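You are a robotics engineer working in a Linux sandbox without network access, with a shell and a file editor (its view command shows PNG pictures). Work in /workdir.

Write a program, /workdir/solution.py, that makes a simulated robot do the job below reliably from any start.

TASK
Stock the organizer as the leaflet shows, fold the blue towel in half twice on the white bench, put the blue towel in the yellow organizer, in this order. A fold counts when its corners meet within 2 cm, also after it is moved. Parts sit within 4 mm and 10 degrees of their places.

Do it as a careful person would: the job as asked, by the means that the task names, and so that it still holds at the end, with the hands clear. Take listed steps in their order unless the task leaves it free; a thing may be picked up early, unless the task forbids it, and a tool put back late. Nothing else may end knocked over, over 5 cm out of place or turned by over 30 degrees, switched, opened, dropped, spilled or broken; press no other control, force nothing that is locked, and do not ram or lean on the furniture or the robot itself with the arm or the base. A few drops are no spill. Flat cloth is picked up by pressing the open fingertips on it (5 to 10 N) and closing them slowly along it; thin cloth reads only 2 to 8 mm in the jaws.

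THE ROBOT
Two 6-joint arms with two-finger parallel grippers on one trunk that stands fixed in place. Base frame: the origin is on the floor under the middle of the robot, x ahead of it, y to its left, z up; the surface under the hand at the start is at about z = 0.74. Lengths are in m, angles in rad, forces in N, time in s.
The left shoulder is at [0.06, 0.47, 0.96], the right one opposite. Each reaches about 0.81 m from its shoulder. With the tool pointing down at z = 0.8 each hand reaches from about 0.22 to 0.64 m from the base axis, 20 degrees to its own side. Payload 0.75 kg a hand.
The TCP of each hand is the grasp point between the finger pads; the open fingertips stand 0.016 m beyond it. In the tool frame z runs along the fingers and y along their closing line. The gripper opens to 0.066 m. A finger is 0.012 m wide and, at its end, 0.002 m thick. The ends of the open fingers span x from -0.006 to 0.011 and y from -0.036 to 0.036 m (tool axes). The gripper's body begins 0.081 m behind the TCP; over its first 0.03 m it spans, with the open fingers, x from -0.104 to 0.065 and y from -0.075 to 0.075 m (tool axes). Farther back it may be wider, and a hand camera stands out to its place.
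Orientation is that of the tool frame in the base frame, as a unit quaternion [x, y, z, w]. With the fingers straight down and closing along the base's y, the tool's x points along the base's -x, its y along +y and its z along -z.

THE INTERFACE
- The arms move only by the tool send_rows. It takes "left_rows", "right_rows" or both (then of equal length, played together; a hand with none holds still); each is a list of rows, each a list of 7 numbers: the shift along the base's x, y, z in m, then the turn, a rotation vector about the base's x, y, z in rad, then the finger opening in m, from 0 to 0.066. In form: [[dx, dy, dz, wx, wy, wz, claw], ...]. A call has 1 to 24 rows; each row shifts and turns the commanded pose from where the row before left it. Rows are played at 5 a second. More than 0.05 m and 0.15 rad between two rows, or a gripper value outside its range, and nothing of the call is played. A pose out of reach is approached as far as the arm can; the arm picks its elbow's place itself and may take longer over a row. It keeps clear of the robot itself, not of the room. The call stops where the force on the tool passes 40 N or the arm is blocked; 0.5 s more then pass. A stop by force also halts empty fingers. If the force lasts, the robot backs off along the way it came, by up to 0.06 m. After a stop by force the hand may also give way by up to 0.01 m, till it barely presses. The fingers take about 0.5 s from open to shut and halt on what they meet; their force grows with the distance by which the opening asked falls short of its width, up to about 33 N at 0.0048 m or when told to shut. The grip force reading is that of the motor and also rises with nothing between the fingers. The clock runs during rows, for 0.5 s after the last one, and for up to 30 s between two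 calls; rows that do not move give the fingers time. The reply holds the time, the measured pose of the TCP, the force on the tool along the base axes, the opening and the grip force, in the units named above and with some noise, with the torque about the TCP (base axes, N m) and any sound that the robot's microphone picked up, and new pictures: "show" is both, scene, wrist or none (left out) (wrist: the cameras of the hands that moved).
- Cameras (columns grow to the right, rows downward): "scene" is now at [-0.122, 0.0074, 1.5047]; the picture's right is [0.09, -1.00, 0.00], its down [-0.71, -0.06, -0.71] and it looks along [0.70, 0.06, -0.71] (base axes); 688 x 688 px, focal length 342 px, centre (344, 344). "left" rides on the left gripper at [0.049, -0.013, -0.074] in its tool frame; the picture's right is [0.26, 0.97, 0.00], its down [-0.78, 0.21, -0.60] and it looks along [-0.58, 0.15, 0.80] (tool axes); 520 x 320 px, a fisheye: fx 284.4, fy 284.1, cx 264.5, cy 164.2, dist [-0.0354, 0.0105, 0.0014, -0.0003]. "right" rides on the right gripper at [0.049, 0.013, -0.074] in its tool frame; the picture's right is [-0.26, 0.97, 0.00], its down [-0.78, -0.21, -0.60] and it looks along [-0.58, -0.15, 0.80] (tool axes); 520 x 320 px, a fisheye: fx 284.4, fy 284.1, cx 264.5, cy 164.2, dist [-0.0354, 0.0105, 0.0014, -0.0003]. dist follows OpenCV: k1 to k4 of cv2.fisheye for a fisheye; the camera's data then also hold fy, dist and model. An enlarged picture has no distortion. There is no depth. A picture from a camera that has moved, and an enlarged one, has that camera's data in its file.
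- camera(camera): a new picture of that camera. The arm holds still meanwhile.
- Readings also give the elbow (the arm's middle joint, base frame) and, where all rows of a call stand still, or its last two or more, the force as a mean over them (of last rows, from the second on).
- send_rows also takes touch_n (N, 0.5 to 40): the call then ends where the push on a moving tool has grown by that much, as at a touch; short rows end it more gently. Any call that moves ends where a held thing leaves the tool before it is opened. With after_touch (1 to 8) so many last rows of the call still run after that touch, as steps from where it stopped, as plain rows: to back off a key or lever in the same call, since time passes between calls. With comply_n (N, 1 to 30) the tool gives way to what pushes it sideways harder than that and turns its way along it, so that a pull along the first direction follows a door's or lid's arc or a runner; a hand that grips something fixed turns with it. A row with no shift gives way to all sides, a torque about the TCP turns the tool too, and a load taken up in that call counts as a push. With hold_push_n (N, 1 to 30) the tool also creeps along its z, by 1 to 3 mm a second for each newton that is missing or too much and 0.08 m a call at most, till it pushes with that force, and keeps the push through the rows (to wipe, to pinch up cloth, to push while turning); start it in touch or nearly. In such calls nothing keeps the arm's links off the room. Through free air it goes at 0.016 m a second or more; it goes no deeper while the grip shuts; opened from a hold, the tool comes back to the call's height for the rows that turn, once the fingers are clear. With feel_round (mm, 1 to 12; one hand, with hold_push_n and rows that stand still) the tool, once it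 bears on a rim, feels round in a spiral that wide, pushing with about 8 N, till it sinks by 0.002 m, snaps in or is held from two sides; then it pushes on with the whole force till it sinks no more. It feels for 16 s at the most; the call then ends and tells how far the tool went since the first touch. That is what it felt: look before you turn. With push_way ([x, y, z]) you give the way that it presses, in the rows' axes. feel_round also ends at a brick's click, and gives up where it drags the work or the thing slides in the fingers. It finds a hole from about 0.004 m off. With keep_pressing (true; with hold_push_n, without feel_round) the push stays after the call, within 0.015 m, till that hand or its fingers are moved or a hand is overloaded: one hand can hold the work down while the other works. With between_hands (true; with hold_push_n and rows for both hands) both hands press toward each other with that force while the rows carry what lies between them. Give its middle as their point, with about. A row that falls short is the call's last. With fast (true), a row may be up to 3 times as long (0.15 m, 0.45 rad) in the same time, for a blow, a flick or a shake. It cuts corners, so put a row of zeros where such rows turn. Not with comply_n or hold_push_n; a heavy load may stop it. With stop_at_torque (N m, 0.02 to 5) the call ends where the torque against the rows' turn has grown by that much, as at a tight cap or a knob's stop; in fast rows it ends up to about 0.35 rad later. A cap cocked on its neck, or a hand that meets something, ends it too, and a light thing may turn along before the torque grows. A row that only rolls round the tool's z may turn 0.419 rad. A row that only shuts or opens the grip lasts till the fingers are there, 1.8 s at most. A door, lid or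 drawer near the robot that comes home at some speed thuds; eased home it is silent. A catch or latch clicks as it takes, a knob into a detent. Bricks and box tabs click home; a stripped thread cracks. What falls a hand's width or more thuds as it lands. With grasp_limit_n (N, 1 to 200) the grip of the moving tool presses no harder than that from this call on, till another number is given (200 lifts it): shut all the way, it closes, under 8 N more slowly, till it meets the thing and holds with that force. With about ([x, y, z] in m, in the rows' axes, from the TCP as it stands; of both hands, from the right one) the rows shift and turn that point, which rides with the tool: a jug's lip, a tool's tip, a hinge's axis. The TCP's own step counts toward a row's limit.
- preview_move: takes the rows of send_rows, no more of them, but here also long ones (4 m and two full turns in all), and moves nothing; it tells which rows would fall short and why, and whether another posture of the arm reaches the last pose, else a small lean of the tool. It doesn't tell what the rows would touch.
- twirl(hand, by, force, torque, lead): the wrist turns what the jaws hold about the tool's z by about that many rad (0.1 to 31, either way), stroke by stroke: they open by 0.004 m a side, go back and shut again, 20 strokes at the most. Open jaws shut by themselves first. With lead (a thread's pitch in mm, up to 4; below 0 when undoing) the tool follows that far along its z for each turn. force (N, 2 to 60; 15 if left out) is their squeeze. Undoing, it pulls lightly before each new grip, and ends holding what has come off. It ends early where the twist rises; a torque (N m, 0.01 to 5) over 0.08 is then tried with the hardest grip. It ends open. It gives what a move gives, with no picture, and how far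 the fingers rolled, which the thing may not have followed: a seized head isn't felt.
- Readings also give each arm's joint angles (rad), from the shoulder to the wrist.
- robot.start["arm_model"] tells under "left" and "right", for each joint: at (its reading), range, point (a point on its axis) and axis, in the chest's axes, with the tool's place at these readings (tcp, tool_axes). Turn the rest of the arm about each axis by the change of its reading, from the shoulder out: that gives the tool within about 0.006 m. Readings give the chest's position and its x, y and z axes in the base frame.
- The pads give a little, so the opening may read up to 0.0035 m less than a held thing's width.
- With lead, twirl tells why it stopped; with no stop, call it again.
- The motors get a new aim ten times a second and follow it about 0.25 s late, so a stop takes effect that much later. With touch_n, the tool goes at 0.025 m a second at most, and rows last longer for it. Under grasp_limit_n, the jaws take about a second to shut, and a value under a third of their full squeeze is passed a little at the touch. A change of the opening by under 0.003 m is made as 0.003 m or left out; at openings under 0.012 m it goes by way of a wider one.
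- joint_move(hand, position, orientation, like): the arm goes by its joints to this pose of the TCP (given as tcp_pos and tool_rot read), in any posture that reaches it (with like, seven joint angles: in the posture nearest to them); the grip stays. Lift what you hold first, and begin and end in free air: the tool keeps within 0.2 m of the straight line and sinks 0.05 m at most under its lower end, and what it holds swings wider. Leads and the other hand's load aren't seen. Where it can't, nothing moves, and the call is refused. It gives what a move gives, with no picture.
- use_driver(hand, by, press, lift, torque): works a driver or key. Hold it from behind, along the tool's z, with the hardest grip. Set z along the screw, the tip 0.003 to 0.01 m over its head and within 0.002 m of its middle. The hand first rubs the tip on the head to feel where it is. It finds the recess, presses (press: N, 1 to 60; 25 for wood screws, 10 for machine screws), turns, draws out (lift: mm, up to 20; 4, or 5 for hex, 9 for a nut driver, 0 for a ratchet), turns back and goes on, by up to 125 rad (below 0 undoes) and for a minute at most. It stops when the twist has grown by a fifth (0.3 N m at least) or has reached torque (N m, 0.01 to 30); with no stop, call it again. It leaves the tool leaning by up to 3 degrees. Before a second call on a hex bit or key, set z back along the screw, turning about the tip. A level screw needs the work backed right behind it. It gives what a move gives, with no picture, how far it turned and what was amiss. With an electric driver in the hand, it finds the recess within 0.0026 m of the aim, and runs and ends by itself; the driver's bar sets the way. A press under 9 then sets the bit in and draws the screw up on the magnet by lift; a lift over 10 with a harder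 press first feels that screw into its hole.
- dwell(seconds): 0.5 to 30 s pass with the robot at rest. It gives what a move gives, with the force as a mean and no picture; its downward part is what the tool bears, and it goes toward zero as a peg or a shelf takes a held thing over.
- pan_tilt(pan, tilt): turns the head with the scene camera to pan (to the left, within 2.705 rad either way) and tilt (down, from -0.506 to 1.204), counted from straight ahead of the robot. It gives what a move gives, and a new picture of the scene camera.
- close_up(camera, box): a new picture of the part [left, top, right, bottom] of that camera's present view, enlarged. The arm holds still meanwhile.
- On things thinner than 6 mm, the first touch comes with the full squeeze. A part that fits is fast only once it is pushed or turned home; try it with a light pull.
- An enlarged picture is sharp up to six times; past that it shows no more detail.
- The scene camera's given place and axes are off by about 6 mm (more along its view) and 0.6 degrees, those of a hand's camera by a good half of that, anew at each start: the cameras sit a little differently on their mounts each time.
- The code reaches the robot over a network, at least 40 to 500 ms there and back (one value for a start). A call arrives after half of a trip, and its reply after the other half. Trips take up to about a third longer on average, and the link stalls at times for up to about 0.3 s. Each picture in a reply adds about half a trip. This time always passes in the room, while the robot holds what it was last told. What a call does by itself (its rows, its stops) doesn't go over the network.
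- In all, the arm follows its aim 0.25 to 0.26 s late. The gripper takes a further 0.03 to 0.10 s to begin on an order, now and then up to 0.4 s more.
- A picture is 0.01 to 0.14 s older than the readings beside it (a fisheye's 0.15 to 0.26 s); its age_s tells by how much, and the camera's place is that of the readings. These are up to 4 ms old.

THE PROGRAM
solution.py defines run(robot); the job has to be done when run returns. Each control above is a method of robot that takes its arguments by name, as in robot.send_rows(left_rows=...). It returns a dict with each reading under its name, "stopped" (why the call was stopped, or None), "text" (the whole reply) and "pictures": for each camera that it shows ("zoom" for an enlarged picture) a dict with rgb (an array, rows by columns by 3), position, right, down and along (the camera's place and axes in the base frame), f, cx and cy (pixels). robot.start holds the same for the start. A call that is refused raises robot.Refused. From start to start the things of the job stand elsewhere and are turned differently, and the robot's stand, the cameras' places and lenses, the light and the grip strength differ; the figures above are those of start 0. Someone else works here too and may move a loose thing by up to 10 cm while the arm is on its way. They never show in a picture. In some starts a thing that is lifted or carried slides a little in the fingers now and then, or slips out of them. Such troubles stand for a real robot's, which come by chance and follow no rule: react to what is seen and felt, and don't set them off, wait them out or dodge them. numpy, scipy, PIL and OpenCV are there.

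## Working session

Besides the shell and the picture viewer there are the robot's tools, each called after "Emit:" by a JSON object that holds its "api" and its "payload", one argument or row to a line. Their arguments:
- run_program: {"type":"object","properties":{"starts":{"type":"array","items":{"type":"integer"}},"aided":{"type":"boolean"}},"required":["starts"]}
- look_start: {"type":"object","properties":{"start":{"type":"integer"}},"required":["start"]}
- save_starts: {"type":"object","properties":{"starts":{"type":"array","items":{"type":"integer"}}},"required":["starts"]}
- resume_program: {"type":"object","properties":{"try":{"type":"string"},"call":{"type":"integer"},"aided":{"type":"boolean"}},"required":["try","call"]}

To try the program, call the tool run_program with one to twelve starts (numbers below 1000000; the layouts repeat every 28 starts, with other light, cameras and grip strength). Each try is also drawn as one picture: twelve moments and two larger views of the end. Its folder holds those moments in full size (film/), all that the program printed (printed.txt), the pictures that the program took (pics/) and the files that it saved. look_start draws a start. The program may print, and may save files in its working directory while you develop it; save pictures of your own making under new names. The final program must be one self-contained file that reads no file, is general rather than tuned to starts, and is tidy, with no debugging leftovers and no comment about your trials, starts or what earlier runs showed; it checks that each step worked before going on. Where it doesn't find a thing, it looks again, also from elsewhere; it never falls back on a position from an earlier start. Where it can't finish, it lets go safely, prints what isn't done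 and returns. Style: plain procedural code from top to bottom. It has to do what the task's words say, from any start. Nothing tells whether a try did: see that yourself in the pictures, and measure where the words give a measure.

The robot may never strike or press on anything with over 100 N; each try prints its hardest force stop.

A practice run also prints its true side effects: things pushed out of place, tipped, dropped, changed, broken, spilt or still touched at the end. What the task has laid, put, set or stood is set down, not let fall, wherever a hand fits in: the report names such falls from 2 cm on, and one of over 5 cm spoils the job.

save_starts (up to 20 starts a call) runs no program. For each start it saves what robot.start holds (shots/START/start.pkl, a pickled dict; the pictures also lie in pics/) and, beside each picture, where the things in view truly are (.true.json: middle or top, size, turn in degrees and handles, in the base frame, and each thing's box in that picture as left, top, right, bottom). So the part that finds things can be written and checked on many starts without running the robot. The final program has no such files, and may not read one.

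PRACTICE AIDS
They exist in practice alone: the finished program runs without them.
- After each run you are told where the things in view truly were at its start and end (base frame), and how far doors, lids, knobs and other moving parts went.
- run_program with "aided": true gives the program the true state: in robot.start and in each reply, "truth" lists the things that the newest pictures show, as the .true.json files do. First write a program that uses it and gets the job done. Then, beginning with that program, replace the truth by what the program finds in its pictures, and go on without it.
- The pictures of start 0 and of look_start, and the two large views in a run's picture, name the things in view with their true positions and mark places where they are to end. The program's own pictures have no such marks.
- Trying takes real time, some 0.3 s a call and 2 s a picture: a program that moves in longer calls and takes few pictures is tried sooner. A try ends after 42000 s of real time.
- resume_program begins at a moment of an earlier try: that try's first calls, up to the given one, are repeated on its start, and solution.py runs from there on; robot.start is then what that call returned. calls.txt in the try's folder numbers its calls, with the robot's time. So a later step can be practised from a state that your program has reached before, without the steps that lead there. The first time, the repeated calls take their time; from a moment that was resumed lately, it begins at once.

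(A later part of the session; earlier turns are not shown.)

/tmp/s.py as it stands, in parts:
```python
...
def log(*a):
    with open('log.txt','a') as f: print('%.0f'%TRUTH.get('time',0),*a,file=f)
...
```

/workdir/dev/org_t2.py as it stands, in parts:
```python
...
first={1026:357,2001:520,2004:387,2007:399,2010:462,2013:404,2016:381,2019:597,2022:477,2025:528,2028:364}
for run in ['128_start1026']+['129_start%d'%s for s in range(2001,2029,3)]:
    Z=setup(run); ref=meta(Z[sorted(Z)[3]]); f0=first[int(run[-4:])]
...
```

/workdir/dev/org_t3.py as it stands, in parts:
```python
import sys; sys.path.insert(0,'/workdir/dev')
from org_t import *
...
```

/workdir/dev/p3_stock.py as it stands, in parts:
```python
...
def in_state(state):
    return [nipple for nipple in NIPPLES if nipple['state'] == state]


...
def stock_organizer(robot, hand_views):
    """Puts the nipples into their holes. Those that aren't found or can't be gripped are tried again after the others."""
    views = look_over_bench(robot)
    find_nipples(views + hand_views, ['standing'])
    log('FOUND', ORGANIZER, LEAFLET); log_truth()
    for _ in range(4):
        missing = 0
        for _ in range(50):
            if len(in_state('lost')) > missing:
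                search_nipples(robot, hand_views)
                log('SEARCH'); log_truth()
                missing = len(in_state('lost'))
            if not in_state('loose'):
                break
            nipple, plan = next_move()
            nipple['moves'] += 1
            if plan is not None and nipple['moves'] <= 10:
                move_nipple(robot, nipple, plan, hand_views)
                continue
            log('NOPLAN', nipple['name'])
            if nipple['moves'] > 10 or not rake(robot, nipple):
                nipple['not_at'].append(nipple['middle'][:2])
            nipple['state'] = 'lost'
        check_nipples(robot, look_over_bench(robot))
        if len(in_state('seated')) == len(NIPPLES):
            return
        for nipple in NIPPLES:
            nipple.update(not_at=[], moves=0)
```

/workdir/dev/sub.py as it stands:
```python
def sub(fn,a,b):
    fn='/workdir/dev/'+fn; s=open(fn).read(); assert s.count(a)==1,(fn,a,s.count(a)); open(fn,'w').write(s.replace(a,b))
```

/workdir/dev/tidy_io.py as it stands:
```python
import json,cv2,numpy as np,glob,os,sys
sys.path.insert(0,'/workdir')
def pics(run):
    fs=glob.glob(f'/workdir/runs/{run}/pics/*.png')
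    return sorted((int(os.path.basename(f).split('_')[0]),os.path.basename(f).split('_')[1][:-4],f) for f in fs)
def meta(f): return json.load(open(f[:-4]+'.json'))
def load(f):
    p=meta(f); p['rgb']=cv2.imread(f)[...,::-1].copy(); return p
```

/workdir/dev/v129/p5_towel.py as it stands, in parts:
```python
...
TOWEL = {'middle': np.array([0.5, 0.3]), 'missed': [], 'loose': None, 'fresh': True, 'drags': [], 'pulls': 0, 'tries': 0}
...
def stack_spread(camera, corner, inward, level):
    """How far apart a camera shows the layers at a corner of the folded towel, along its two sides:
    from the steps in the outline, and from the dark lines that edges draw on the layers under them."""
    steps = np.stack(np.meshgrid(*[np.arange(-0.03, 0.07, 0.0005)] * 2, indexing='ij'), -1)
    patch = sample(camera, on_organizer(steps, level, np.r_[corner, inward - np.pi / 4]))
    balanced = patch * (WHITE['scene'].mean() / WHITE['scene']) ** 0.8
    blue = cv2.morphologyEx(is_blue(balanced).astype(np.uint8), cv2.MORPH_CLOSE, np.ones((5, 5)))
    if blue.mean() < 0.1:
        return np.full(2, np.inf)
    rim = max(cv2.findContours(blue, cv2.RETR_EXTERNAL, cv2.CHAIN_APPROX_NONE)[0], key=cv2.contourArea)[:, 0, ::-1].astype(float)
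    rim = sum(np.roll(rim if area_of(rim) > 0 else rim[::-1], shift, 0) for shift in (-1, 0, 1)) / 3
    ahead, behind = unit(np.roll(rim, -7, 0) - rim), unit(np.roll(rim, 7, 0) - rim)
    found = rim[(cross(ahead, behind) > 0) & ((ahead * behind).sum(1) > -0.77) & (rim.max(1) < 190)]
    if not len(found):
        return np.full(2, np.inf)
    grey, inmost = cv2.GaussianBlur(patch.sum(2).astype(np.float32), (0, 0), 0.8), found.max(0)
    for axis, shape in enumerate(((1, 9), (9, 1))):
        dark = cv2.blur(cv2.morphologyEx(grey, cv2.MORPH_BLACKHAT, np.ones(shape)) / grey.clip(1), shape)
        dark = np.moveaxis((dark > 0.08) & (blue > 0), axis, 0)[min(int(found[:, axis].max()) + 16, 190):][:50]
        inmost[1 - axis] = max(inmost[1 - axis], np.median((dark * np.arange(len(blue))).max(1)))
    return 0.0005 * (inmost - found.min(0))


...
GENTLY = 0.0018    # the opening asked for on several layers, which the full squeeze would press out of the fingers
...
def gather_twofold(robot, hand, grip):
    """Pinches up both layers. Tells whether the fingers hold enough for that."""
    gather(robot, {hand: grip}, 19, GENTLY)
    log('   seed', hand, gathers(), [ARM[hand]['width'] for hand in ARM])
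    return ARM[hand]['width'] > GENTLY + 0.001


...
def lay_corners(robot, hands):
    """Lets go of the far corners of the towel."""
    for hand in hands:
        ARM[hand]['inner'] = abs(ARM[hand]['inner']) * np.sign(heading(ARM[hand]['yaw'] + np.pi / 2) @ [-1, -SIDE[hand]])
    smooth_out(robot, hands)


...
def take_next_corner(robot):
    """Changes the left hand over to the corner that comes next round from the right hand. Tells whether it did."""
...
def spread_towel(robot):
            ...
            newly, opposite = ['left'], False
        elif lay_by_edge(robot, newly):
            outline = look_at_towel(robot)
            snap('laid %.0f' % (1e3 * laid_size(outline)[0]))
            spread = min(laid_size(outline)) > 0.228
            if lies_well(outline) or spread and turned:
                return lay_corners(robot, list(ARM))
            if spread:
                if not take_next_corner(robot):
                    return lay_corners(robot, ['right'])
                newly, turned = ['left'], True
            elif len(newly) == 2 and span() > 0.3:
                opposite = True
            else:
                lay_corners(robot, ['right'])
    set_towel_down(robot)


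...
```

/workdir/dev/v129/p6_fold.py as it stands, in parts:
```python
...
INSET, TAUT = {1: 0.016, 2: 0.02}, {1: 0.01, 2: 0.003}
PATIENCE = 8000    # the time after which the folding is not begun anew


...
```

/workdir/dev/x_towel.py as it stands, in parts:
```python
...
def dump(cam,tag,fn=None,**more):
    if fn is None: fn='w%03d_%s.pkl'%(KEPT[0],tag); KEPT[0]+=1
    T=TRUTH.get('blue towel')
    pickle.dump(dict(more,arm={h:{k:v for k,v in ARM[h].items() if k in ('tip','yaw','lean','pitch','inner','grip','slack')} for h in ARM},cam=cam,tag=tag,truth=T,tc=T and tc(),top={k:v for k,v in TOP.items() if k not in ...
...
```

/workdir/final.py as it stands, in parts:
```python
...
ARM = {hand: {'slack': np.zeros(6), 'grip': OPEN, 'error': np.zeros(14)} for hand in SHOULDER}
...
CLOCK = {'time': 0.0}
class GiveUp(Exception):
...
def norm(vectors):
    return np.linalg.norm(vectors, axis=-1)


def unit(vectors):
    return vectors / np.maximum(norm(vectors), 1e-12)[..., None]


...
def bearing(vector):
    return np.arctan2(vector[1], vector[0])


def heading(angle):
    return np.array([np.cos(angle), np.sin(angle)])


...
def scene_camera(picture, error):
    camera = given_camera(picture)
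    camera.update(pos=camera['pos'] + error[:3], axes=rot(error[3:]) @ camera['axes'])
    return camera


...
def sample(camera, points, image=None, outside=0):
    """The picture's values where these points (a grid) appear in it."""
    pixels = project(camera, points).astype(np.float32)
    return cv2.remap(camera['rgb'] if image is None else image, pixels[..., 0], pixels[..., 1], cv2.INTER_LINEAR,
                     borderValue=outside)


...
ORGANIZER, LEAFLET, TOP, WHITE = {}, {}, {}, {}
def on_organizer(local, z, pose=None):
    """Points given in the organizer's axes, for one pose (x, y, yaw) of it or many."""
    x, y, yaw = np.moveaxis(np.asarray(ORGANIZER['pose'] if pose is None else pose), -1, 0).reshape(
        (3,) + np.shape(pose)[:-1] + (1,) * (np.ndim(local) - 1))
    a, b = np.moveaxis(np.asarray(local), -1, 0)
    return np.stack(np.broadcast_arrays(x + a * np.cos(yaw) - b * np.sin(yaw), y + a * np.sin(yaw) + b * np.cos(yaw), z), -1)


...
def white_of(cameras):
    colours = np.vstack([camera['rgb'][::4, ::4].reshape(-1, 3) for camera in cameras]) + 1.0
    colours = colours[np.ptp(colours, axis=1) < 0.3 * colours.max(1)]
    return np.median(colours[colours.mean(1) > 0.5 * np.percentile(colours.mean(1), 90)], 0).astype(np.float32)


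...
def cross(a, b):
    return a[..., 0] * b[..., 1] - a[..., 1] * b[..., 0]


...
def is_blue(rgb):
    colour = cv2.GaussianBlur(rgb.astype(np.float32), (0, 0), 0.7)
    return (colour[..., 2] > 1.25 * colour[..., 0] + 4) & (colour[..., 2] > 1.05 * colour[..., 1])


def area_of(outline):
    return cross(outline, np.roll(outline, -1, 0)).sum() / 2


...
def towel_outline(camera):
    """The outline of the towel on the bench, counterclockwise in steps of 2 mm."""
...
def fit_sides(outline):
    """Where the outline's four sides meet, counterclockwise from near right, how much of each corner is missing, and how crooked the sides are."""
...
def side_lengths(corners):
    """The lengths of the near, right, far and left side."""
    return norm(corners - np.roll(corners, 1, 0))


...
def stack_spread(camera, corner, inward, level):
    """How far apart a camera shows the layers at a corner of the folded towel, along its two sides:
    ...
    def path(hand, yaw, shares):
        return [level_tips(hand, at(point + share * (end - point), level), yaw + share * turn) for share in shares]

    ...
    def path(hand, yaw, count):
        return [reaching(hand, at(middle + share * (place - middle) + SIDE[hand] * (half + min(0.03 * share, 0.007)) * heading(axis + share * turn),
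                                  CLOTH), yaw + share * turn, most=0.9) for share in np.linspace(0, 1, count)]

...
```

View /workdir/view/a.png

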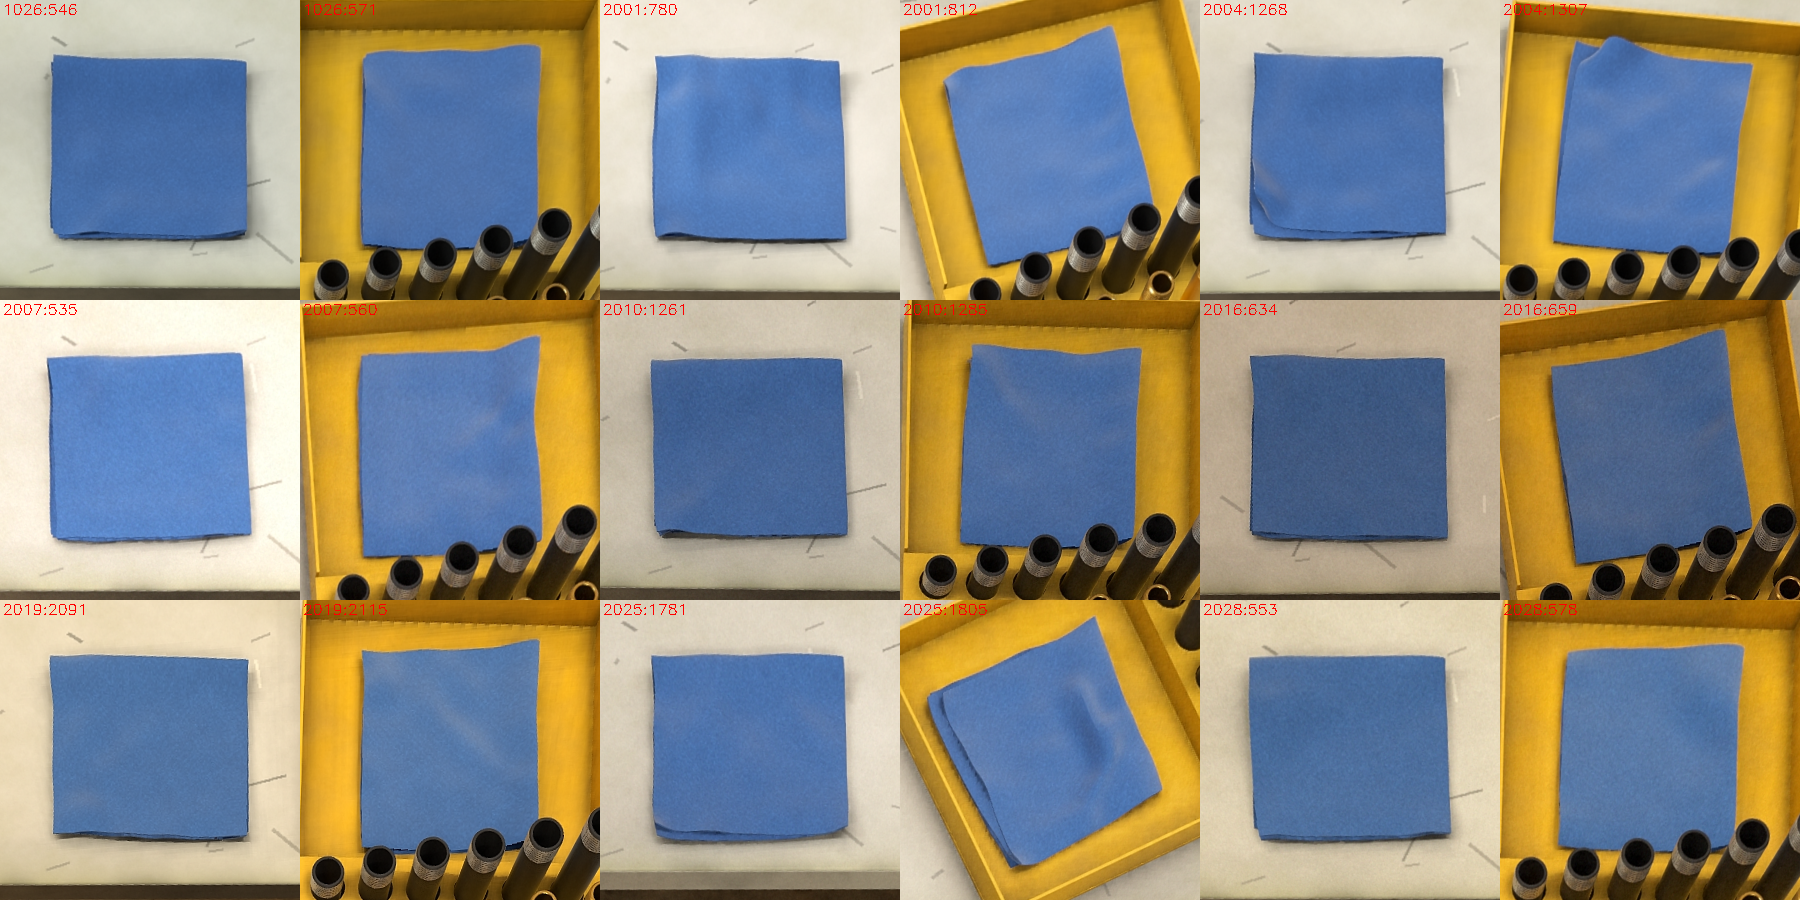

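```bash
cd /workdir; cat /tmp/org2.txt | awk '{print}' | cut -c1-120 | head -110; grep -l "stack" dev/*.py; ls runs/*/ | grep -c stack; grep -n "def dump" -A8 dev/*.py | head -20
```

```text
dev/an8.py
dev/c5.py
dev/cal0.py
dev/cal1.py
dev/chain.py
dev/cloth.py
dev/copt.py
dev/crop.py
dev/dg.py
dev/e13.py
dev/e14.py
dev/e15.py
dev/e16.py
dev/e17.py
dev/e19.py
dev/e24.py
dev/en.py
dev/f1v.py
dev/f2v.py
dev/fac.py
dev/gr.py
dev/kin0.py
dev/lib.py
dev/mm.py
dev/mont.py
dev/n_ver.py
dev/old_p2_114.py
dev/old_p3_114.py
dev/old_p5_026.py
dev/old_p5_054.py
dev/old_p5_073.py
dev/old_p5_080.py
dev/old_p5_081.py
dev/old_p5_082.py
dev/old_p5_085.py
dev/old_p5_098.py
dev/old_p5_107.py
dev/old_p5_114.py
dev/old_p5_117.py
dev/old_p5_118.py
dev/old_p5_119.py
dev/old_p5_122.py
dev/old_p5_123.py
dev/old_p5_124.py
dev/old_p5_125.py
dev/old_p6_048.py
dev/old_p6_052.py
dev/old_p6_053.py
dev/old_p6_054.py
dev/old_p6_073.py
dev/old_p6_080.py
dev/old_p6_081.py
dev/old_p6_082.py
dev/old_p6_085.py
dev/old_p6_098.py
dev/old_p6_107.py
dev/old_p6_114.py
dev/old_p6_117.py
dev/old_p6_118.py
dev/old_p6_119.py
dev/old_p6_122.py
dev/old_p6_123.py
dev/old_p6_124.py
dev/old_p6_125.py
dev/org_t3.py
dev/p1_core.py
dev/p2_see.py
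dev/p3_stock.py
dev/p4_slide.py
dev/p5_towel.py
dev/p6_fold.py
dev/pg.py
dev/pick.py
dev/sc.py
dev/sheet0.py
dev/show.py
dev/sk.py
dev/sol_125.py
dev/sol_129.py
dev/t1.py
dev/t12.py
dev/t14.py
dev/t18.py
dev/t22.py
dev/t25.py
dev/t26.py
dev/t27.py
dev/t_push.py
dev/tops.py
dev/tx1.py
dev/tx3.py
dev/v1.py
dev/v3.py
dev/v30.py
dev/v33.py
dev/v34.py
dev/v37.py
dev/v6.py
dev/v8.py
dev/y_hem.py
426
dev/sol_125.py:3090:def dump(cam,tag,fn=None,**more):
dev/sol_125.py-3091-    if fn is None: fn='w%03d_%s.pkl'%(KEPT[0],tag); KEPT[0]+=1
dev/sol_125.py-3092-    T=TRUTH.get('blue towel')
dev/sol_125.py-3093-    pickle.dump(dict(more,arm={h:{k:v for k,v in ARM[h].items() if k in ('tip','yaw','lean','pitch','inner','grip','slack')} for h in ARM},cam=cam,tag=tag,truth=T,tc=T and tc(),top={k:v for k,v in TOP.items() if k not in ("towel","heights")},org=dict(ORGANIZER),leaf=dict(LEAFLET),pose={h:tcp(h) for h in ARM},tips={h:tips(h) for h in ARM if 'tip' in ARM[h]}),open(fn,'wb'))
dev/sol_125.py-3094-def wide(robot, tag, z=0.9):
dev/sol_125.py-3095-    cam = scene_zoom(robot, at(fold_corner() + [0.07, 0.16], z), 0.25); dump(cam, tag); log('  ', tag, mm(tc()) if 'blue towel' in TRUTH else '', [ARM[h]['width'] for h in ARM], true_gaps())
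dev/sol_125.py-3096-
dev/sol_125.py-3097-SPAN = 1250
dev/sol_125.py-3098-def run(robot):
--
dev/x_towel.py:26:def dump(cam,tag,fn=None,**more):
dev/x_towel.py-27-    if fn is None: fn='w%03d_%s.pkl'%(KEPT[0],tag); KEPT[0]+=1
dev/x_towel.py-28-    T=TRUTH.get('blue towel')
dev/x_towel.py-29-    pickle.dump(dict(more,arm={h:{k:v for k,v in ARM[h].items() if k in ('tip','yaw','lean','pitch','inner','grip','slack')} for h in ARM},cam=cam,tag=tag,truth=T,tc=T and tc(),top={k:v for k,v in TOP.items() if k not in ("towel","heights")},org=dict(ORGANIZER),leaf=dict(LEAFLET),pose={h:tcp(h) for h in ARM},tips={h:tips(h) for h in ARM if 'tip' in ARM[h]}),open(fn,'wb'))
dev/x_towel.py-30-def wide(robot, tag, z=0.9):
dev/x_towel.py-31-    cam = scene_zoom(robot, at(fold_corner() + [0.07, 0.16], z), 0.25); dump(cam, tag); log('  ', tag, mm(tc()) if 'blue towel' in TRUTH else '', [ARM[h]['width'] for h in ARM], true_gaps())
```

```bash
cd /workdir; for f in $(ls runs/1[12]?_start*/printed.txt); do grep -B3 "FOLD2" $f | grep -E "fit|stack|FOLD2" | tr '\n' ' ' | sed 's/True /True\n/g; s/False /False\n/g' | grep "True$" | sed "s#^#$(echo $f | cut -d/ -f2) #"; done | sed 's/array//g; s/  */ /g' | cut -c1-230 | tail -70
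```

```text
(no output)
```

```bash
cd /workdir; cat dev/sk.py | head -60; ls runs | cut -d_ -f1 | uniq | tail -14 | tr '\n' ' '; grep -h -B3 "FOLD2" runs/125_*/printed.txt | head -30 | cut -c1-220; ls runs/*/*stack*.pkl | cut -d/ -f2 | cut -d_ -f1 | uniq -c
```

```text
import sys,glob,pickle,re,os
os.chdir('/tmp'); exec(open('/workdir/solution.py').read())
def cases(runs):
  for r in runs:
    for d in sorted(glob.glob(f'/workdir/runs/{r}_start*')):
        if not os.path.exists(d+'/log.txt'): continue
        L=[l.split() for l in open(d+'/log.txt')]; S=sorted(glob.glob(d+'/w*_stack.pkl')); n=0
        try: W=pickle.load(open(d+'/state.pkl','rb'))[-1]
        except Exception as e: W=None
        for i,w in enumerate(L):
            if len(w)<2 or w[1]!='stack': continue
            fn=S[n]; n+=1; k=int(w[2])
            nx=next((x for x in L[i+1:] if len(x)>1 and x[1] in('TOP','IN')),None)
            if nx is None: continue
            top=nx if nx[1]=='TOP' else next(x for x in L[i::-1] if len(x)>1 and x[1]=='TOP')
            D=pickle.load(open(d+'/top%02d.pkl'%int(top[2]),'rb')); TOP.update(D['top']); K=pickle.load(open(fn,'rb'))
            if W is None:
                D0=pickle.load(open(d+'/top00.pkl','rb')); W={'scene':white_of([D0['cam']])}
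            WHITE.update(W); corners=fit_sides(towel_outline(D['cam']))[0]
            inward=bearing(unit(corners[[(k+1)%4,k-1]]-corners[k]).sum(0)); t=K['tc']
            t=t[np.argsort(norm(t[:,:2]-corners[k]))[:2 if top[3]=='F1' else 4]]
            yield dict(name=f"{r}s{d.split('start')[-1]}@{w[0]}",kind=top[3],k=k,cam=K['cam'],corner=corners[k],inward=inward,level=FLOOR+0.002 if top[3]=='T' else CLOTH,white=dict(W),true=norm(t[:,None]-t).max(),sides=side_lengths(corners))
if __name__=='__main__':
    out=[]
    for c in cases(sys.argv[1:]):
        steps=np.stack(np.meshgrid(*[np.arange(-0.03,0.07,0.0005)]*2,indexing='ij'),-1)
        c['old']=stack_spread(c['cam'],c['corner'],c['inward'],c['level'])
        c['patch']=sample(c.pop('cam'),on_organizer(steps,c['level'],np.r_[c['corner'],c['inward']-np.pi/4])); out.append(c)
    pickle.dump(out,open('/workdir/cache/stacks.pkl','wb')); print(len(out), sorted({round(float(c['white']['scene'][2]/c['white']['scene'][0]),2) for c in out}))
116 117 118 119 120 121 122 123 124 125 126 127 128 129      56 117
     55 118
     64 119
     70 122
     65 123
     51 124
     65 125
```

```bash
cd /workdir; cat > dev/sk2.py <<'E'
import sys; sys.path.insert(0,'/workdir/dev'); sys.path.insert(0,'/workdir')
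from tidy_io import *
import final as S, pickle
np.set_printoptions(precision=1,suppress=True,linewidth=200)
C=[c for c in pickle.load(open('/workdir/cache/stacks.pkl','rb')) if c['kind']!='F1']
print(len(C),sorted({c['name'][:3] for c in C}))
S.TOP['inward']=np.array([[1,0],[0,1],[0,-1.]]); S.TOP['edges']=np.array([0.2,-0.5,-0.9])
steps=np.stack(np.meshgrid(*[np.arange(-0.03,0.07,0.0005)]*2,indexing='ij'),-1)
for run,n,true in (('128_start1026',546,.01),('129_start2001',780,.01),('129_start2004',1268,.024),('129_start2007',535,.01),('129_start2010',1261,.01),('129_start2016',634,.01),('129_start2019',2091,.01),('129_start2025',1781,.019),('129_start2028',553,.01)):
    Z={m:f for m,k,f in pics(run) if k=='zoom'}
    W=S.white_of([S.scene_camera(load(Z[m]),np.zeros(6)) for m in sorted(Z)[:3]])
    corners=S.fit_sides(S.towel_outline(S.scene_camera(load(Z[n]),np.zeros(6))))[0]; k=3
    inward=S.bearing(S.unit(corners[[(k+1)%4,k-1]]-corners[k]).sum(0))
    cam=S.scene_camera(load(Z[n+1]),np.zeros(6))
    C.append(dict(name=run[-4:],kind='F2',true=true,white={'scene':W},patch=S.sample(cam,S.on_organizer(steps,S.CLOTH,np.r_[corners[k],inward-np.pi/4])),sides=S.side_lengths(corners)))
sm=S.sample
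for c in C:
    S.sample=lambda *a: c['patch']; S.WHITE.update(c['white']); c['est']=S.stack_spread(None,np.zeros(2),0,0)
pickle.dump(C,open('/workdir/cache/stacks2.pkl','wb'))
A=sorted([c for c in C if S.norm(c['est'])<0.0175],key=lambda c:-c['true'])
ims=[]
for c in A[:54]:
    im=np.ascontiguousarray(np.clip(c['patch'][30:170,30:170].astype(float)*1.3,0,255).astype(np.uint8)[...,::-1]); im=cv2.resize(im,(196,196))
    cv2.putText(im,'%s %s t%.0f e%.0f'%(c['name'][:8],c['kind'],c['true']*1e3,S.norm(c['est'])*1e3),(2,12),0,0.42,(0,0,255),1); ims.append(im)
while len(ims)%9: ims.append(0*ims[0])
cv2.imwrite('/workdir/view/a.png',np.vstack([np.hstack(ims[i:i+9]) for i in range(0,len(ims),9)])); print(len(A))
E
python3 dev/sk2.py; cat /tmp/org2.txt | cut -c1-110
```

```text
93 ['118', '119', '122', '123', '124', '125']
86
```

View /workdir/view/a.png

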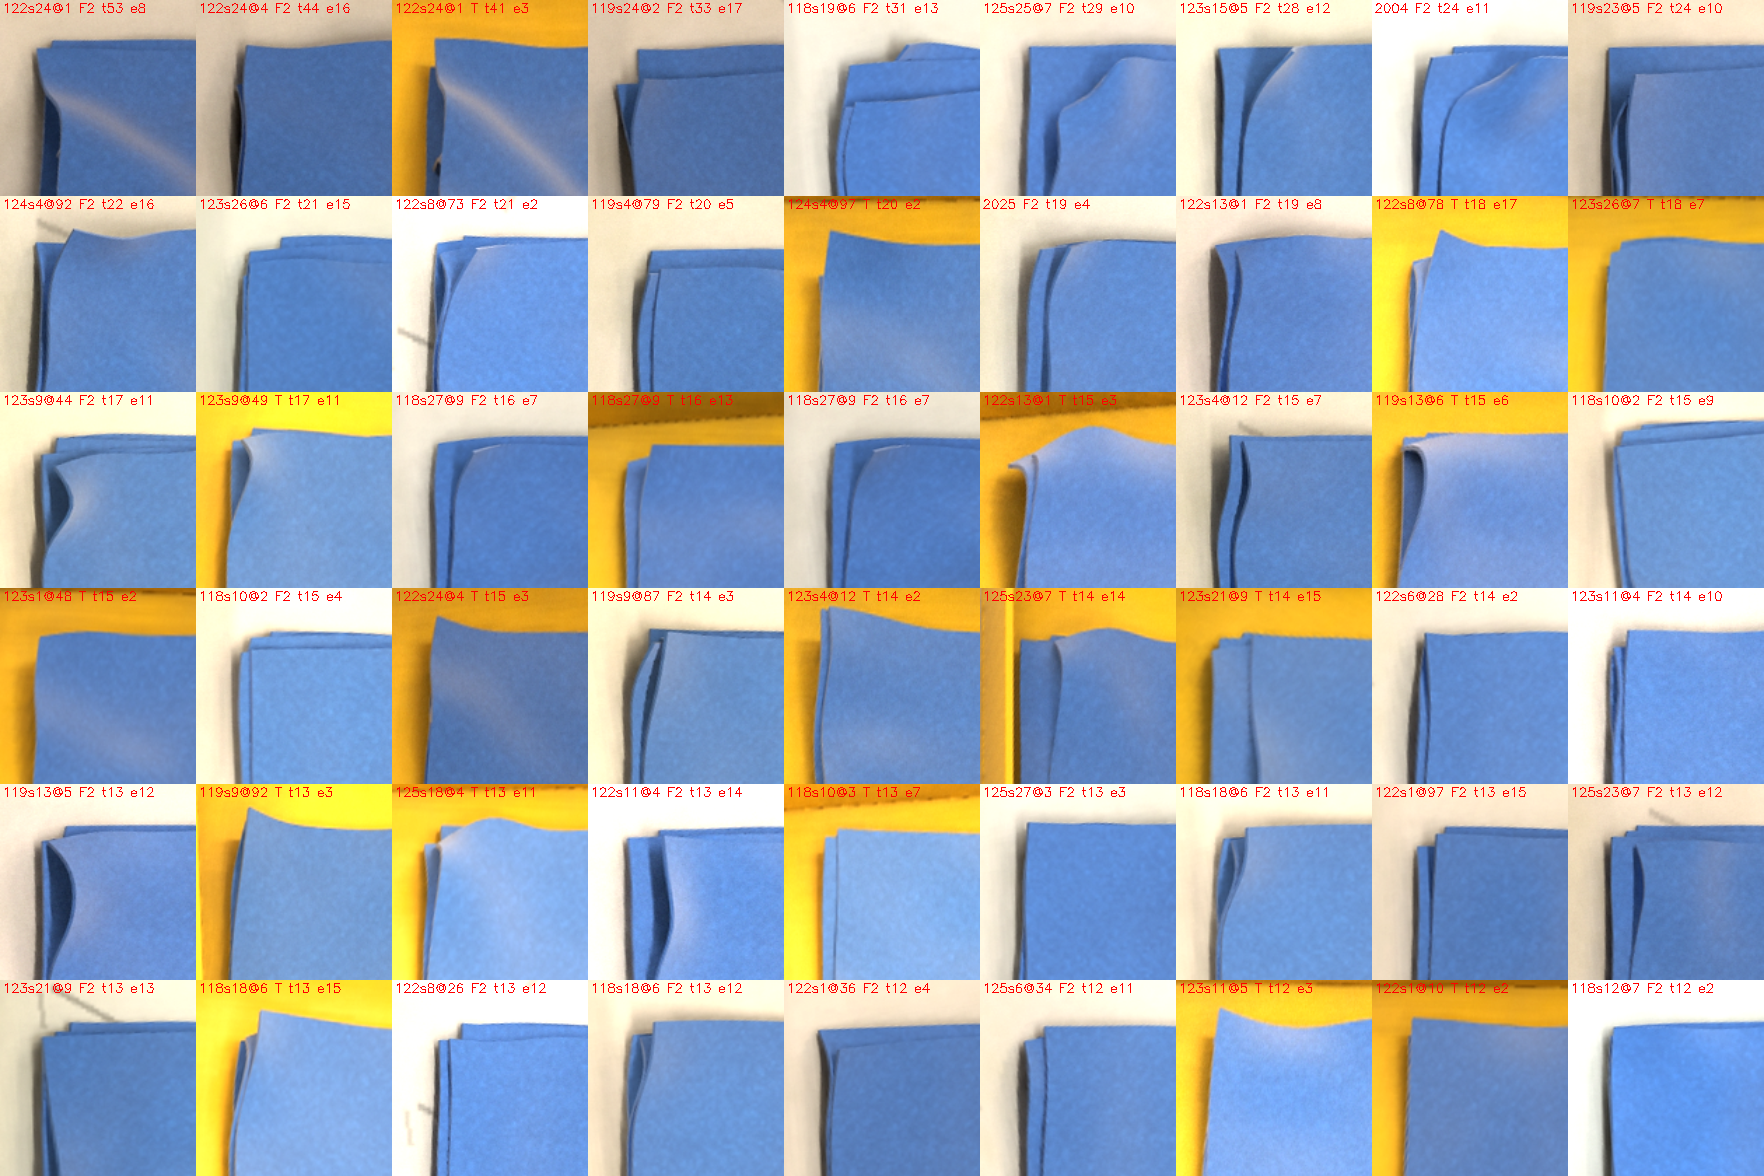

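```bash
cd /workdir; cat > dev/sk3.py <<'E'
import sys; sys.path.insert(0,'/workdir')
from final import *
import pickle
np.set_printoptions(precision=0,suppress=True,linewidth=200)
C=pickle.load(open('/workdir/cache/stacks2.pkl','rb'))
A=sorted([c for c in C if norm(c['est'])<0.0175],key=lambda c:-c['true'])
for c in A:
    patch=c['patch']; W=c['white']['scene']
    balanced = patch * (W.mean() / W) ** 0.8
    blue = cv2.morphologyEx(is_blue(balanced).astype(np.uint8), cv2.MORPH_CLOSE, np.ones((5, 5)))
    rim = max(cv2.findContours(blue, cv2.RETR_EXTERNAL, cv2.CHAIN_APPROX_NONE)[0], key=cv2.contourArea)[:, 0, ::-1].astype(float)
    rim = sum(np.roll(rim if area_of(rim) > 0 else rim[::-1], shift, 0) for shift in (-1, 0, 1)) / 3
    ahead, behind = unit(np.roll(rim, -7, 0) - rim), unit(np.roll(rim, 7, 0) - rim)
    found = rim[(cross(ahead, behind) > 0) & ((ahead * behind).sum(1) > -0.77) & (rim.max(1) < 190)]
    grey=cv2.GaussianBlur(patch.sum(2).astype(np.float32), (0, 0), 0.8)
    slope=np.hypot(*np.gradient(np.log(grey.clip(1))))
    radii=np.arange(80); fan=np.int32(found.min(0)+radii[:,None,None]*heading(np.linspace(0.3,1.27,15)).T).clip(0,199)
    v=slope[fan[...,0],fan[...,1]]
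    out=[np.percentile((radii[:,None]*(v>t)).max(0),p)/2 for t in (0.015,0.02,0.025,0.03) for p in (10,25)]
    if max(out[2:])>14 or c['true']>0.019: print(c['name'][:9].ljust(9),c['kind'].ljust(2),'t%2.0f'%(c['true']*1e3),np.array(out),'noise %.3f'%np.percentile(slope[130:,130:],99))
E
python3 dev/sk3.py; cat /tmp/org2.txt | cut -c1-110
```

```text
122s24@11 F2 t53 [34. 35.  7. 20.  5.  6.  4.  5.] noise 0.024
122s24@41 F2 t44 [16. 27.  6.  6.  5.  5.  4.  5.] noise 0.022
122s24@11 T  t41 [30. 33.  1. 14.  0.  1.  0.  0.] noise 0.024
119s24@23 F2 t33 [23. 30. 17. 19. 17. 18. 16. 18.] noise 0.022
118s19@66 F2 t31 [21. 24. 16. 20. 16. 16. 16. 16.] noise 0.019
125s25@75 F2 t29 [31. 33. 26. 29. 26. 26. 26. 26.] noise 0.020
123s15@55 F2 t28 [27. 31. 22. 23. 22. 22. 22. 22.] noise 0.021
2004      F2 t24 [27. 31. 22. 23. 22. 23. 22. 22.] noise 0.019
119s23@53 F2 t24 [16. 18. 16. 18. 16. 17. 16. 17.] noise 0.020
124s4@925 F2 t22 [26. 31. 13. 14. 13. 13. 12. 13.] noise 0.022
123s26@65 F2 t21 [25. 27. 10. 12.  6. 11.  6.  8.] noise 0.020
122s8@738 F2 t21 [22. 26. 14. 15. 14. 14. 14. 14.] noise 0.022
119s4@799 F2 t20 [24. 28. 10. 12.  9. 10.  9. 10.] noise 0.022
124s4@975 T  t20 [19. 31.  0.  0.  0.  0.  0.  0.] noise 0.020
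122s13@10 F2 t19 [27. 30. 11. 16.  9. 11.  9. 11.] noise 0.021
123s9@442 F2 t17 [23. 28. 16. 19. 14. 16. 13. 14.] noise 0.021
118s27@91 F2 t16 [21. 26. 14. 15. 14. 14. 14. 14.] noise 0.020
118s27@91 F2 t16 [19. 23. 15. 15. 15. 15. 14. 15.] noise 0.020
125s23@79 T  t14 [18. 30. 17. 20. 17. 20. 17. 18.] noise 0.020
123s21@96 T  t14 [17. 20. 16. 17. 16. 17. 16. 17.] noise 0.016
122s11@48 F2 t13 [29. 34. 18. 26. 16. 19. 16. 18.] noise 0.024
125s23@75 F2 t13 [28. 32. 16. 18.  9. 13.  8. 13.] noise 0.022
122s1@365 F2 t12 [24. 28. 14. 16. 11. 13.  5. 12.] noise 0.019
123s8@108 F2 t11 [17. 27. 12. 14. 12. 14. 12. 14.] noise 0.022
125s16@86 F2 t10 [32. 34. 19. 23. 16. 18. 16. 18.] noise 0.023
2010      F2 t10 [33. 34. 10. 14.  7.  8.  6.  7.] noise 0.023
2016      F2 t10 [32. 34. 19. 31.  5.  5.  4.  5.] noise 0.025
2028      F2 t10 [30. 34.  8. 14.  7.  8.  7.  8.] noise 0.023
125s16@90 T  t10 [26. 28. 15. 17. 13. 14. 13. 14.] noise 0.020
```

```bash
cd /workdir/dev; cat > ed2.py <<'E'
from sub import sub
sub('p5_towel.py','''    """How far apart a camera shows the layers at a corner of the folded towel, along its two sides:
    from the steps in the outline, and from the dark lines that edges draw on the layers under them."""
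''','''    """How far apart a camera shows the layers at a corner of the folded towel, along its two sides: from the steps in the outline,
    from the dark lines that edges draw on the layers under them, and from the edge that a tucked-in corner draws across it."""
''')
sub('p5_towel.py','''    return 0.0005 * (inmost - found.min(0))
''','''    radii = np.arange(80)[:, None]
    fan = np.int32(found.min(0) + radii[..., None] * heading(np.linspace(0.3, 1.27, 15)).T).clip(0, len(blue) - 1)
    edges = np.hypot(*np.gradient(np.log(grey.clip(1))))[fan[..., 0], fan[..., 1]] > 0.03
    return 0.0005 * max(inmost - found.min(0), np.full(2, 0.63 * np.percentile((radii * edges).max(0), 10)), key=norm)
''')
sub('p5_towel.py','''    """Pinches up both layers. Tells whether the fingers hold enough for that."""''','''    """Pinches up both layers. Tells whether the fingers hold enough for that; at the crease, on the right, less will do."""''')
sub('p5_towel.py','''    return ARM[hand]['width'] > GENTLY + 0.001
''','''    return ARM[hand]['width'] > GENTLY + (0.001 if hand == 'left' else 0.0004)
''')
sub('p5_towel.py','''                if not take_next_corner(robot):
                    return lay_corners(robot, ['right'])
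''','''                if not take_next_corner(robot):
                    TOWEL['tries'] += 3
                    return lay_corners(robot, ['right'])
''')
sub('p6_fold.py','''PATIENCE = 8000    # the time after which the folding is not begun anew
''','')
sub('p3_stock.py','''            if not in_state('loose'):
                break
''','''            if not in_state('loose') or CLOCK['time'] > PATIENCE / 2:
                break
''')
E
PYTHONPATH=. python3 ed2.py; grep -n "CLOCK" p*.py | head; grep -n "PATIENCE" *.py | grep -v "^old\|^sol" | head; sleep 45; cat /tmp/org2.txt | cut -c1-110
```

```text
p1_core.py:22:CLOCK = {'time': 0.0}
p1_core.py:249:    CLOCK['time'] = reply.get('time', CLOCK['time'])
p3_stock.py:560:            if not in_state('loose') or CLOCK['time'] > PATIENCE / 2:
p6_fold.py:180:    while CLOCK['time'] < PATIENCE:
ed2.py:23:sub('p6_fold.py','''PATIENCE = 8000    # the time after which the folding is not begun anew
ed2.py:27:''','''            if not in_state('loose') or CLOCK['time'] > PATIENCE / 2:
p3_stock.py:560:            if not in_state('loose') or CLOCK['time'] > PATIENCE / 2:
p6_fold.py:180:    while CLOCK['time'] < PATIENCE:
```

```bash
cd /workdir/dev; PYTHONPATH=. python3 - <<'E'
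from sub import sub
sub('p1_core.py',"CLOCK = {'time': 0.0}\n","CLOCK = {'time': 0.0}\nPATIENCE = 6500    # the time after which the folding is not begun anew; the stocking gets half of it\n")
E
cd ..; python3 dev/strip.py; cat > /tmp/sk4.py <<'E'
import sys; sys.path.insert(0,'/workdir'); sys.path.insert(0,'/workdir/dev')
import final as S, sol_129 as O, pickle, numpy as np
C=[c for c in pickle.load(open('/workdir/cache/stacks.pkl','rb')) if c['kind']=='F1']+pickle.load(open('/workdir/cache/stacks2.pkl','rb'))
print(len(C))
for c in C:
    e=[]
    for M in (O,S):
        M.sample=lambda *a: c['patch']; M.WHITE.update(c['white']); e.append(S.norm(M.stack_spread(None,np.zeros(2),0,0)))
    lim=0.015 if c['kind']=='F1' else 0.0175
    if (e[0]<lim)!=(e[1]<lim): print(c['name'],c['kind'],'true %.0f old %.0f new %.0f'%(c['true']*1e3,e[0]*1e3,e[1]*1e3))
E
python3 /tmp/sk4.py; pgrep -f org_t2; cat /tmp/org2.txt | cut -c1-110
```

```text
unused: []
2872 lines; 15 over 140
378
123s15@482 F1 true 24 old 5 new 19
124s4@846 F1 true 17 old 10 new 16
125s25@674 F1 true 21 old 8 new 16
123s15@552 F2 true 28 old 12 new 20
125s25@751 F2 true 29 old 10 new 23
2004 F2 true 24 old 11 new 19
128_start1026
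   357 [460.5  -5.5 221.4] [0.99 0.27 0.04 0.12] 0.98 [-0.2 -0.7 -2. ]
   361 [460.5  -5.5 221.4] [0.99 0.27 0.04 0.12]
   369 [473.7 -61.1 171.3] [0.98 0.25 0.08 0.03]
   374 [ 487.2 -169.8  -21. ] [0.97 0.25 0.07 0.05]
   578 [ 489.8 -178.4  -28.4] [0.97 0.27 0.05 0.05]
   583 [478.2 -61.5 189.9] [0.98 0.27 0.1  0.08]
   588 [469.1 -15.5 220.1] [0.98 0.28 0.06 0.08]
   591 [469.1 -15.5 220.1] [0.98 0.28 0.07 0.08] 0.98 [-0.5 -0.5 -1.5]
129_start2001
   520 [539.2  51.7 103.4] [0.98 0.16 0.   0.06] 0.99 [-0.3 -0.5 -2.4]
   524 [539.2  51.7 103.4] [0.98 0.17 0.   0.06]
   531 [ 557.8 -123.7   30.4] [0.95 0.17 0.07 0.05]
   537 [ 562.5 -179.4   80.7] [0.96 0.24 0.08 0.  ]
   823 [ 562.  -134.8   92.7] [0.96 0.25 0.04 0.  ]
   829 [558.9 -70.5  71.6] [0.97 0.25 0.03 0.05]
   834 [550.4  47.4 100.4] [0.97 0.17 0.05 0.05]
   837 [550.4  47.4 100.4] [0.98 0.16 0.06 0.06] 0.98 [-0. -0. -0.]
129_start2004
   387 [ 457.8  -39.3 -136.1] [0.99 0.17 0.08 0.03] 0.97 [-0.  0.  0.]
   391 [ 457.8  -39.3 -136.1] [0.99 0.17 0.08 0.03]
   399 [ 455.8  -62.5 -119.1] [0.99 0.16 0.07 0.08]
   404 [ 449.4 -148.2  -86.9] [0.93 0.17 0.   0.08]
   1323 [ 464.7  -83.3 -154.1] [0.98 0.17 0.05 0.08]
   1328 [ 466.1  -73.7 -147.5] [0.99 0.18 0.05 0.05]
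   1333 [ 471.7  -37.5 -142.7] [0.98 0.18 0.05 0.05]
   1336 [ 471.7  -37.5 -142.7] [0.98 0.25 0.05 0.05] 0.96 [-0.  0.  0.]
129_start2007
   399 [466.5 -31.5 368.7] [1.   0.12 0.02 0.  ] 1.0 [-0.4 -0.2  0. ]
   403 [466.5 -31.5 368.7] [1.   0.12 0.02 0.  ]
   410 [ 494.7 -112.7  200.1] [0.99 0.23 0.06 0.  ]
   416 [ 510.5 -213.    23.6] [0.98 0.24 0.   0.  ]
   566 [ 498.2 -106.3  159.1] [1.   0.26 0.05 0.  ]
   572 [476.5 -24.6 317.2] [1.   0.25 0.04 0.08]
   575 [476.5 -24.6 317.2] [1.   0.26 0.04 0.08]
   578 [476.7 -24.  320.2] [0.99 0.26 0.01 0.08]
129_start2010
   462 [446.3 -29.9 -97.1] [0.94 0.17 0.1  0.02] 0.99 [-0.  -0.8 -2.4]
   466 [446.3 -29.9 -97.1] [0.94 0.17 0.1  0.02]
   474 [ 434.7 -227.7  -22. ] [0.93 0.26 0.02 0.08]
   475 [ 434.5 -228.   -24. ] [0.93 0.26 0.01 0.08]
   1296 [ 441.9 -146.1  -74. ] [0.96 0.17 0.02 0.  ]
   1301 [447.1 -96.8 -92.7] [0.98 0.16 0.04 0.08]
   1307 [455.1 -27.1 -92.7] [0.97 0.17 0.02 0.08]
   1310 [455.1 -27.1 -92.7] [0.97 0.18 0.03 0.08] 1.0 [-0.  -0.4  0. ]
129_start2013
   404 [ 530.  -137.  -171.5] [0.99 0.24 0.05 0.01] 1.0 [-0.4  0.   0. ]
   408 [ 530.  -137.  -171.5] [0.99 0.24 0.06 0.01] 1.0 [-0.4  0.   0. ]
   418 [ 530.  -137.  -171.5] [0.99 0.24 0.05 0.01] 1.0 [-0.4  0.   0. ]
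   428 [ 530.  -137.  -171.5] [0.99 0.24 0.05 0.01] 1.0 [-0.4  0.   0. ]
   3235 [ 529.7 -246.7 -193.3] [0.57 0.2  0.   0.02]
   3240 [550.  -70.1 -45.7] [0.57 0.12 0.07 0.08]
   3243 [550.1 -70.7 -49.1] [0.57 0.12 0.07 0.08] 0.0 [  1.9  -2.8 -32.3]
129_start2016
   381 [459.   31.  157.1] [0.99 0.26 0.02 0.08] 0.98 [-0.8  0.6  4. ]
   385 [459.   31.8 159.5] [0.98 0.17 0.   0.08]
   393 [478.6 -94.2  90.5] [0.97 0.26 0.05 0.  ]
   398 [ 483.2 -134.1   80.7] [0.99 0.26 0.03 0.  ]
   686 [485.8 -92.3  80.7] [0.99 0.26 0.04 0.  ]
   691 [477.7  -9.1 136.5] [0.99 0.17 0.05 0.  ]
   696 [473.8  19.9 147.5] [0.99 0.18 0.05 0.  ]
   699 [473.7  20.8 152.6] [0.99 0.18 0.05 0.  ] 0.98 [-0.2 -0.6  0. ]
129_start2019
   597 [ 452.1   26.1 -107.7] [0.99 0.17 0.   0.08] 0.97 [-0.  0. -0.]
   601 [ 452.1   26.1 -107.7] [0.99 0.17 0.   0.08]
   608 [ 451.4   16.5 -104.7] [0.99 0.17 0.   0.02]
   613 [446.7 -66.4 -94.4] [0.98 0.16 0.04 0.08]
   2131 [ 446.2 -102.9  -77.9] [0.98 0.17 0.07 0.  ]
   2136 [ 457.   -15.  -109.2] [0.98 0.17 0.05 0.08]
   2141 [ 462.    26.8 -102.3] [1.   0.17 0.   0.  ]
   2144 [ 462.3   26.7 -102.7] [0.99 0.17 0.   0.  ] 0.98 [-0.  -0.8 -2.4]
129_start2022
   477 [ 567.9    7.1 1652.5] [0.88 0.12 0.05 0.09] 1.0 [-0.1  0.3  4. ]
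   481 [ 567.9    7.1 1652.5] [0.89 0.12 0.05 0.09]
   488 [ 595.7 -225.5 1801.6] [0.12 0.   0.16 0.8 ]
   489 [ 595.7 -225.8 1802. ] [0.12 0.   0.16 0.81]
   4727 [ 589.1  -12.4 1522.9] [0.95 0.12 0.07 0.2 ]
   4732 [ 589.1   -8.5 1523.8] [0.95 0.12 0.07 0.2 ]
   4737 [ 589.2   -8.  1524.4] [0.95 0.12 0.07 0.12]
   4740 [ 588.5   -8.  1527.4] [0.96 0.12 0.07 0.12] 1.0 [-0.  -0.4  0. ]
129_start2025
   528 [ 557.4   -4.6 1258.5] [1.   0.12 0.06 0.13] 1.0 [-0.2 -0.3 -0.8]
   532 [ 557.3   -4.7 1258.6] [1.   0.12 0.06 0.13]
   541 [ 509.  -155.2 1652.7] [1.   0.12 0.   0.09]
   546 [ 507.9 -248.8 1848.2] [1.   0.19 0.   0.11]
   1811 [ 514.3 -258.3 1846.8] [0.99 0.2  0.   0.11]
   1816 [ 523.2 -168.9 1609.8] [0.97 0.12 0.   0.14]
   1821 [ 582.5  -26.  1241.6] [0.97 0.16 0.   0.11]
   1824 [ 581.8  -25.5 1244.6] [0.97 0.16 0.   0.11] 1.0 [-0.1 -0.5 -3. ]
129_start2028
   364 [460.6 -75.4 -98.2] [1.   0.25 0.05 0.03] 1.0 [-0.3  0.   0. ]
   368 [460.7 -75.7 -98.7] [1.   0.25 0.05 0.03]
   376 [459.4 -97.4 -88.4] [0.99 0.16 0.03 0.03]
   381 [ 457.3 -172.2  -50. ] [0.99 0.26 0.   0.  ]
   589 [ 461.4 -158.1  -72.8] [0.99 0.26 0.   0.02]
   594 [ 465.5 -121.8  -94.9] [0.98 0.27 0.04 0.  ]
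   599 [471.6 -72.7 -98.1] [0.99 0.17 0.05 0.02]
   603 [471.4 -72.8 -98.7] [0.99 0.28 0.04 0.02] 1.0 [-0.2  1.1  4. ]
```

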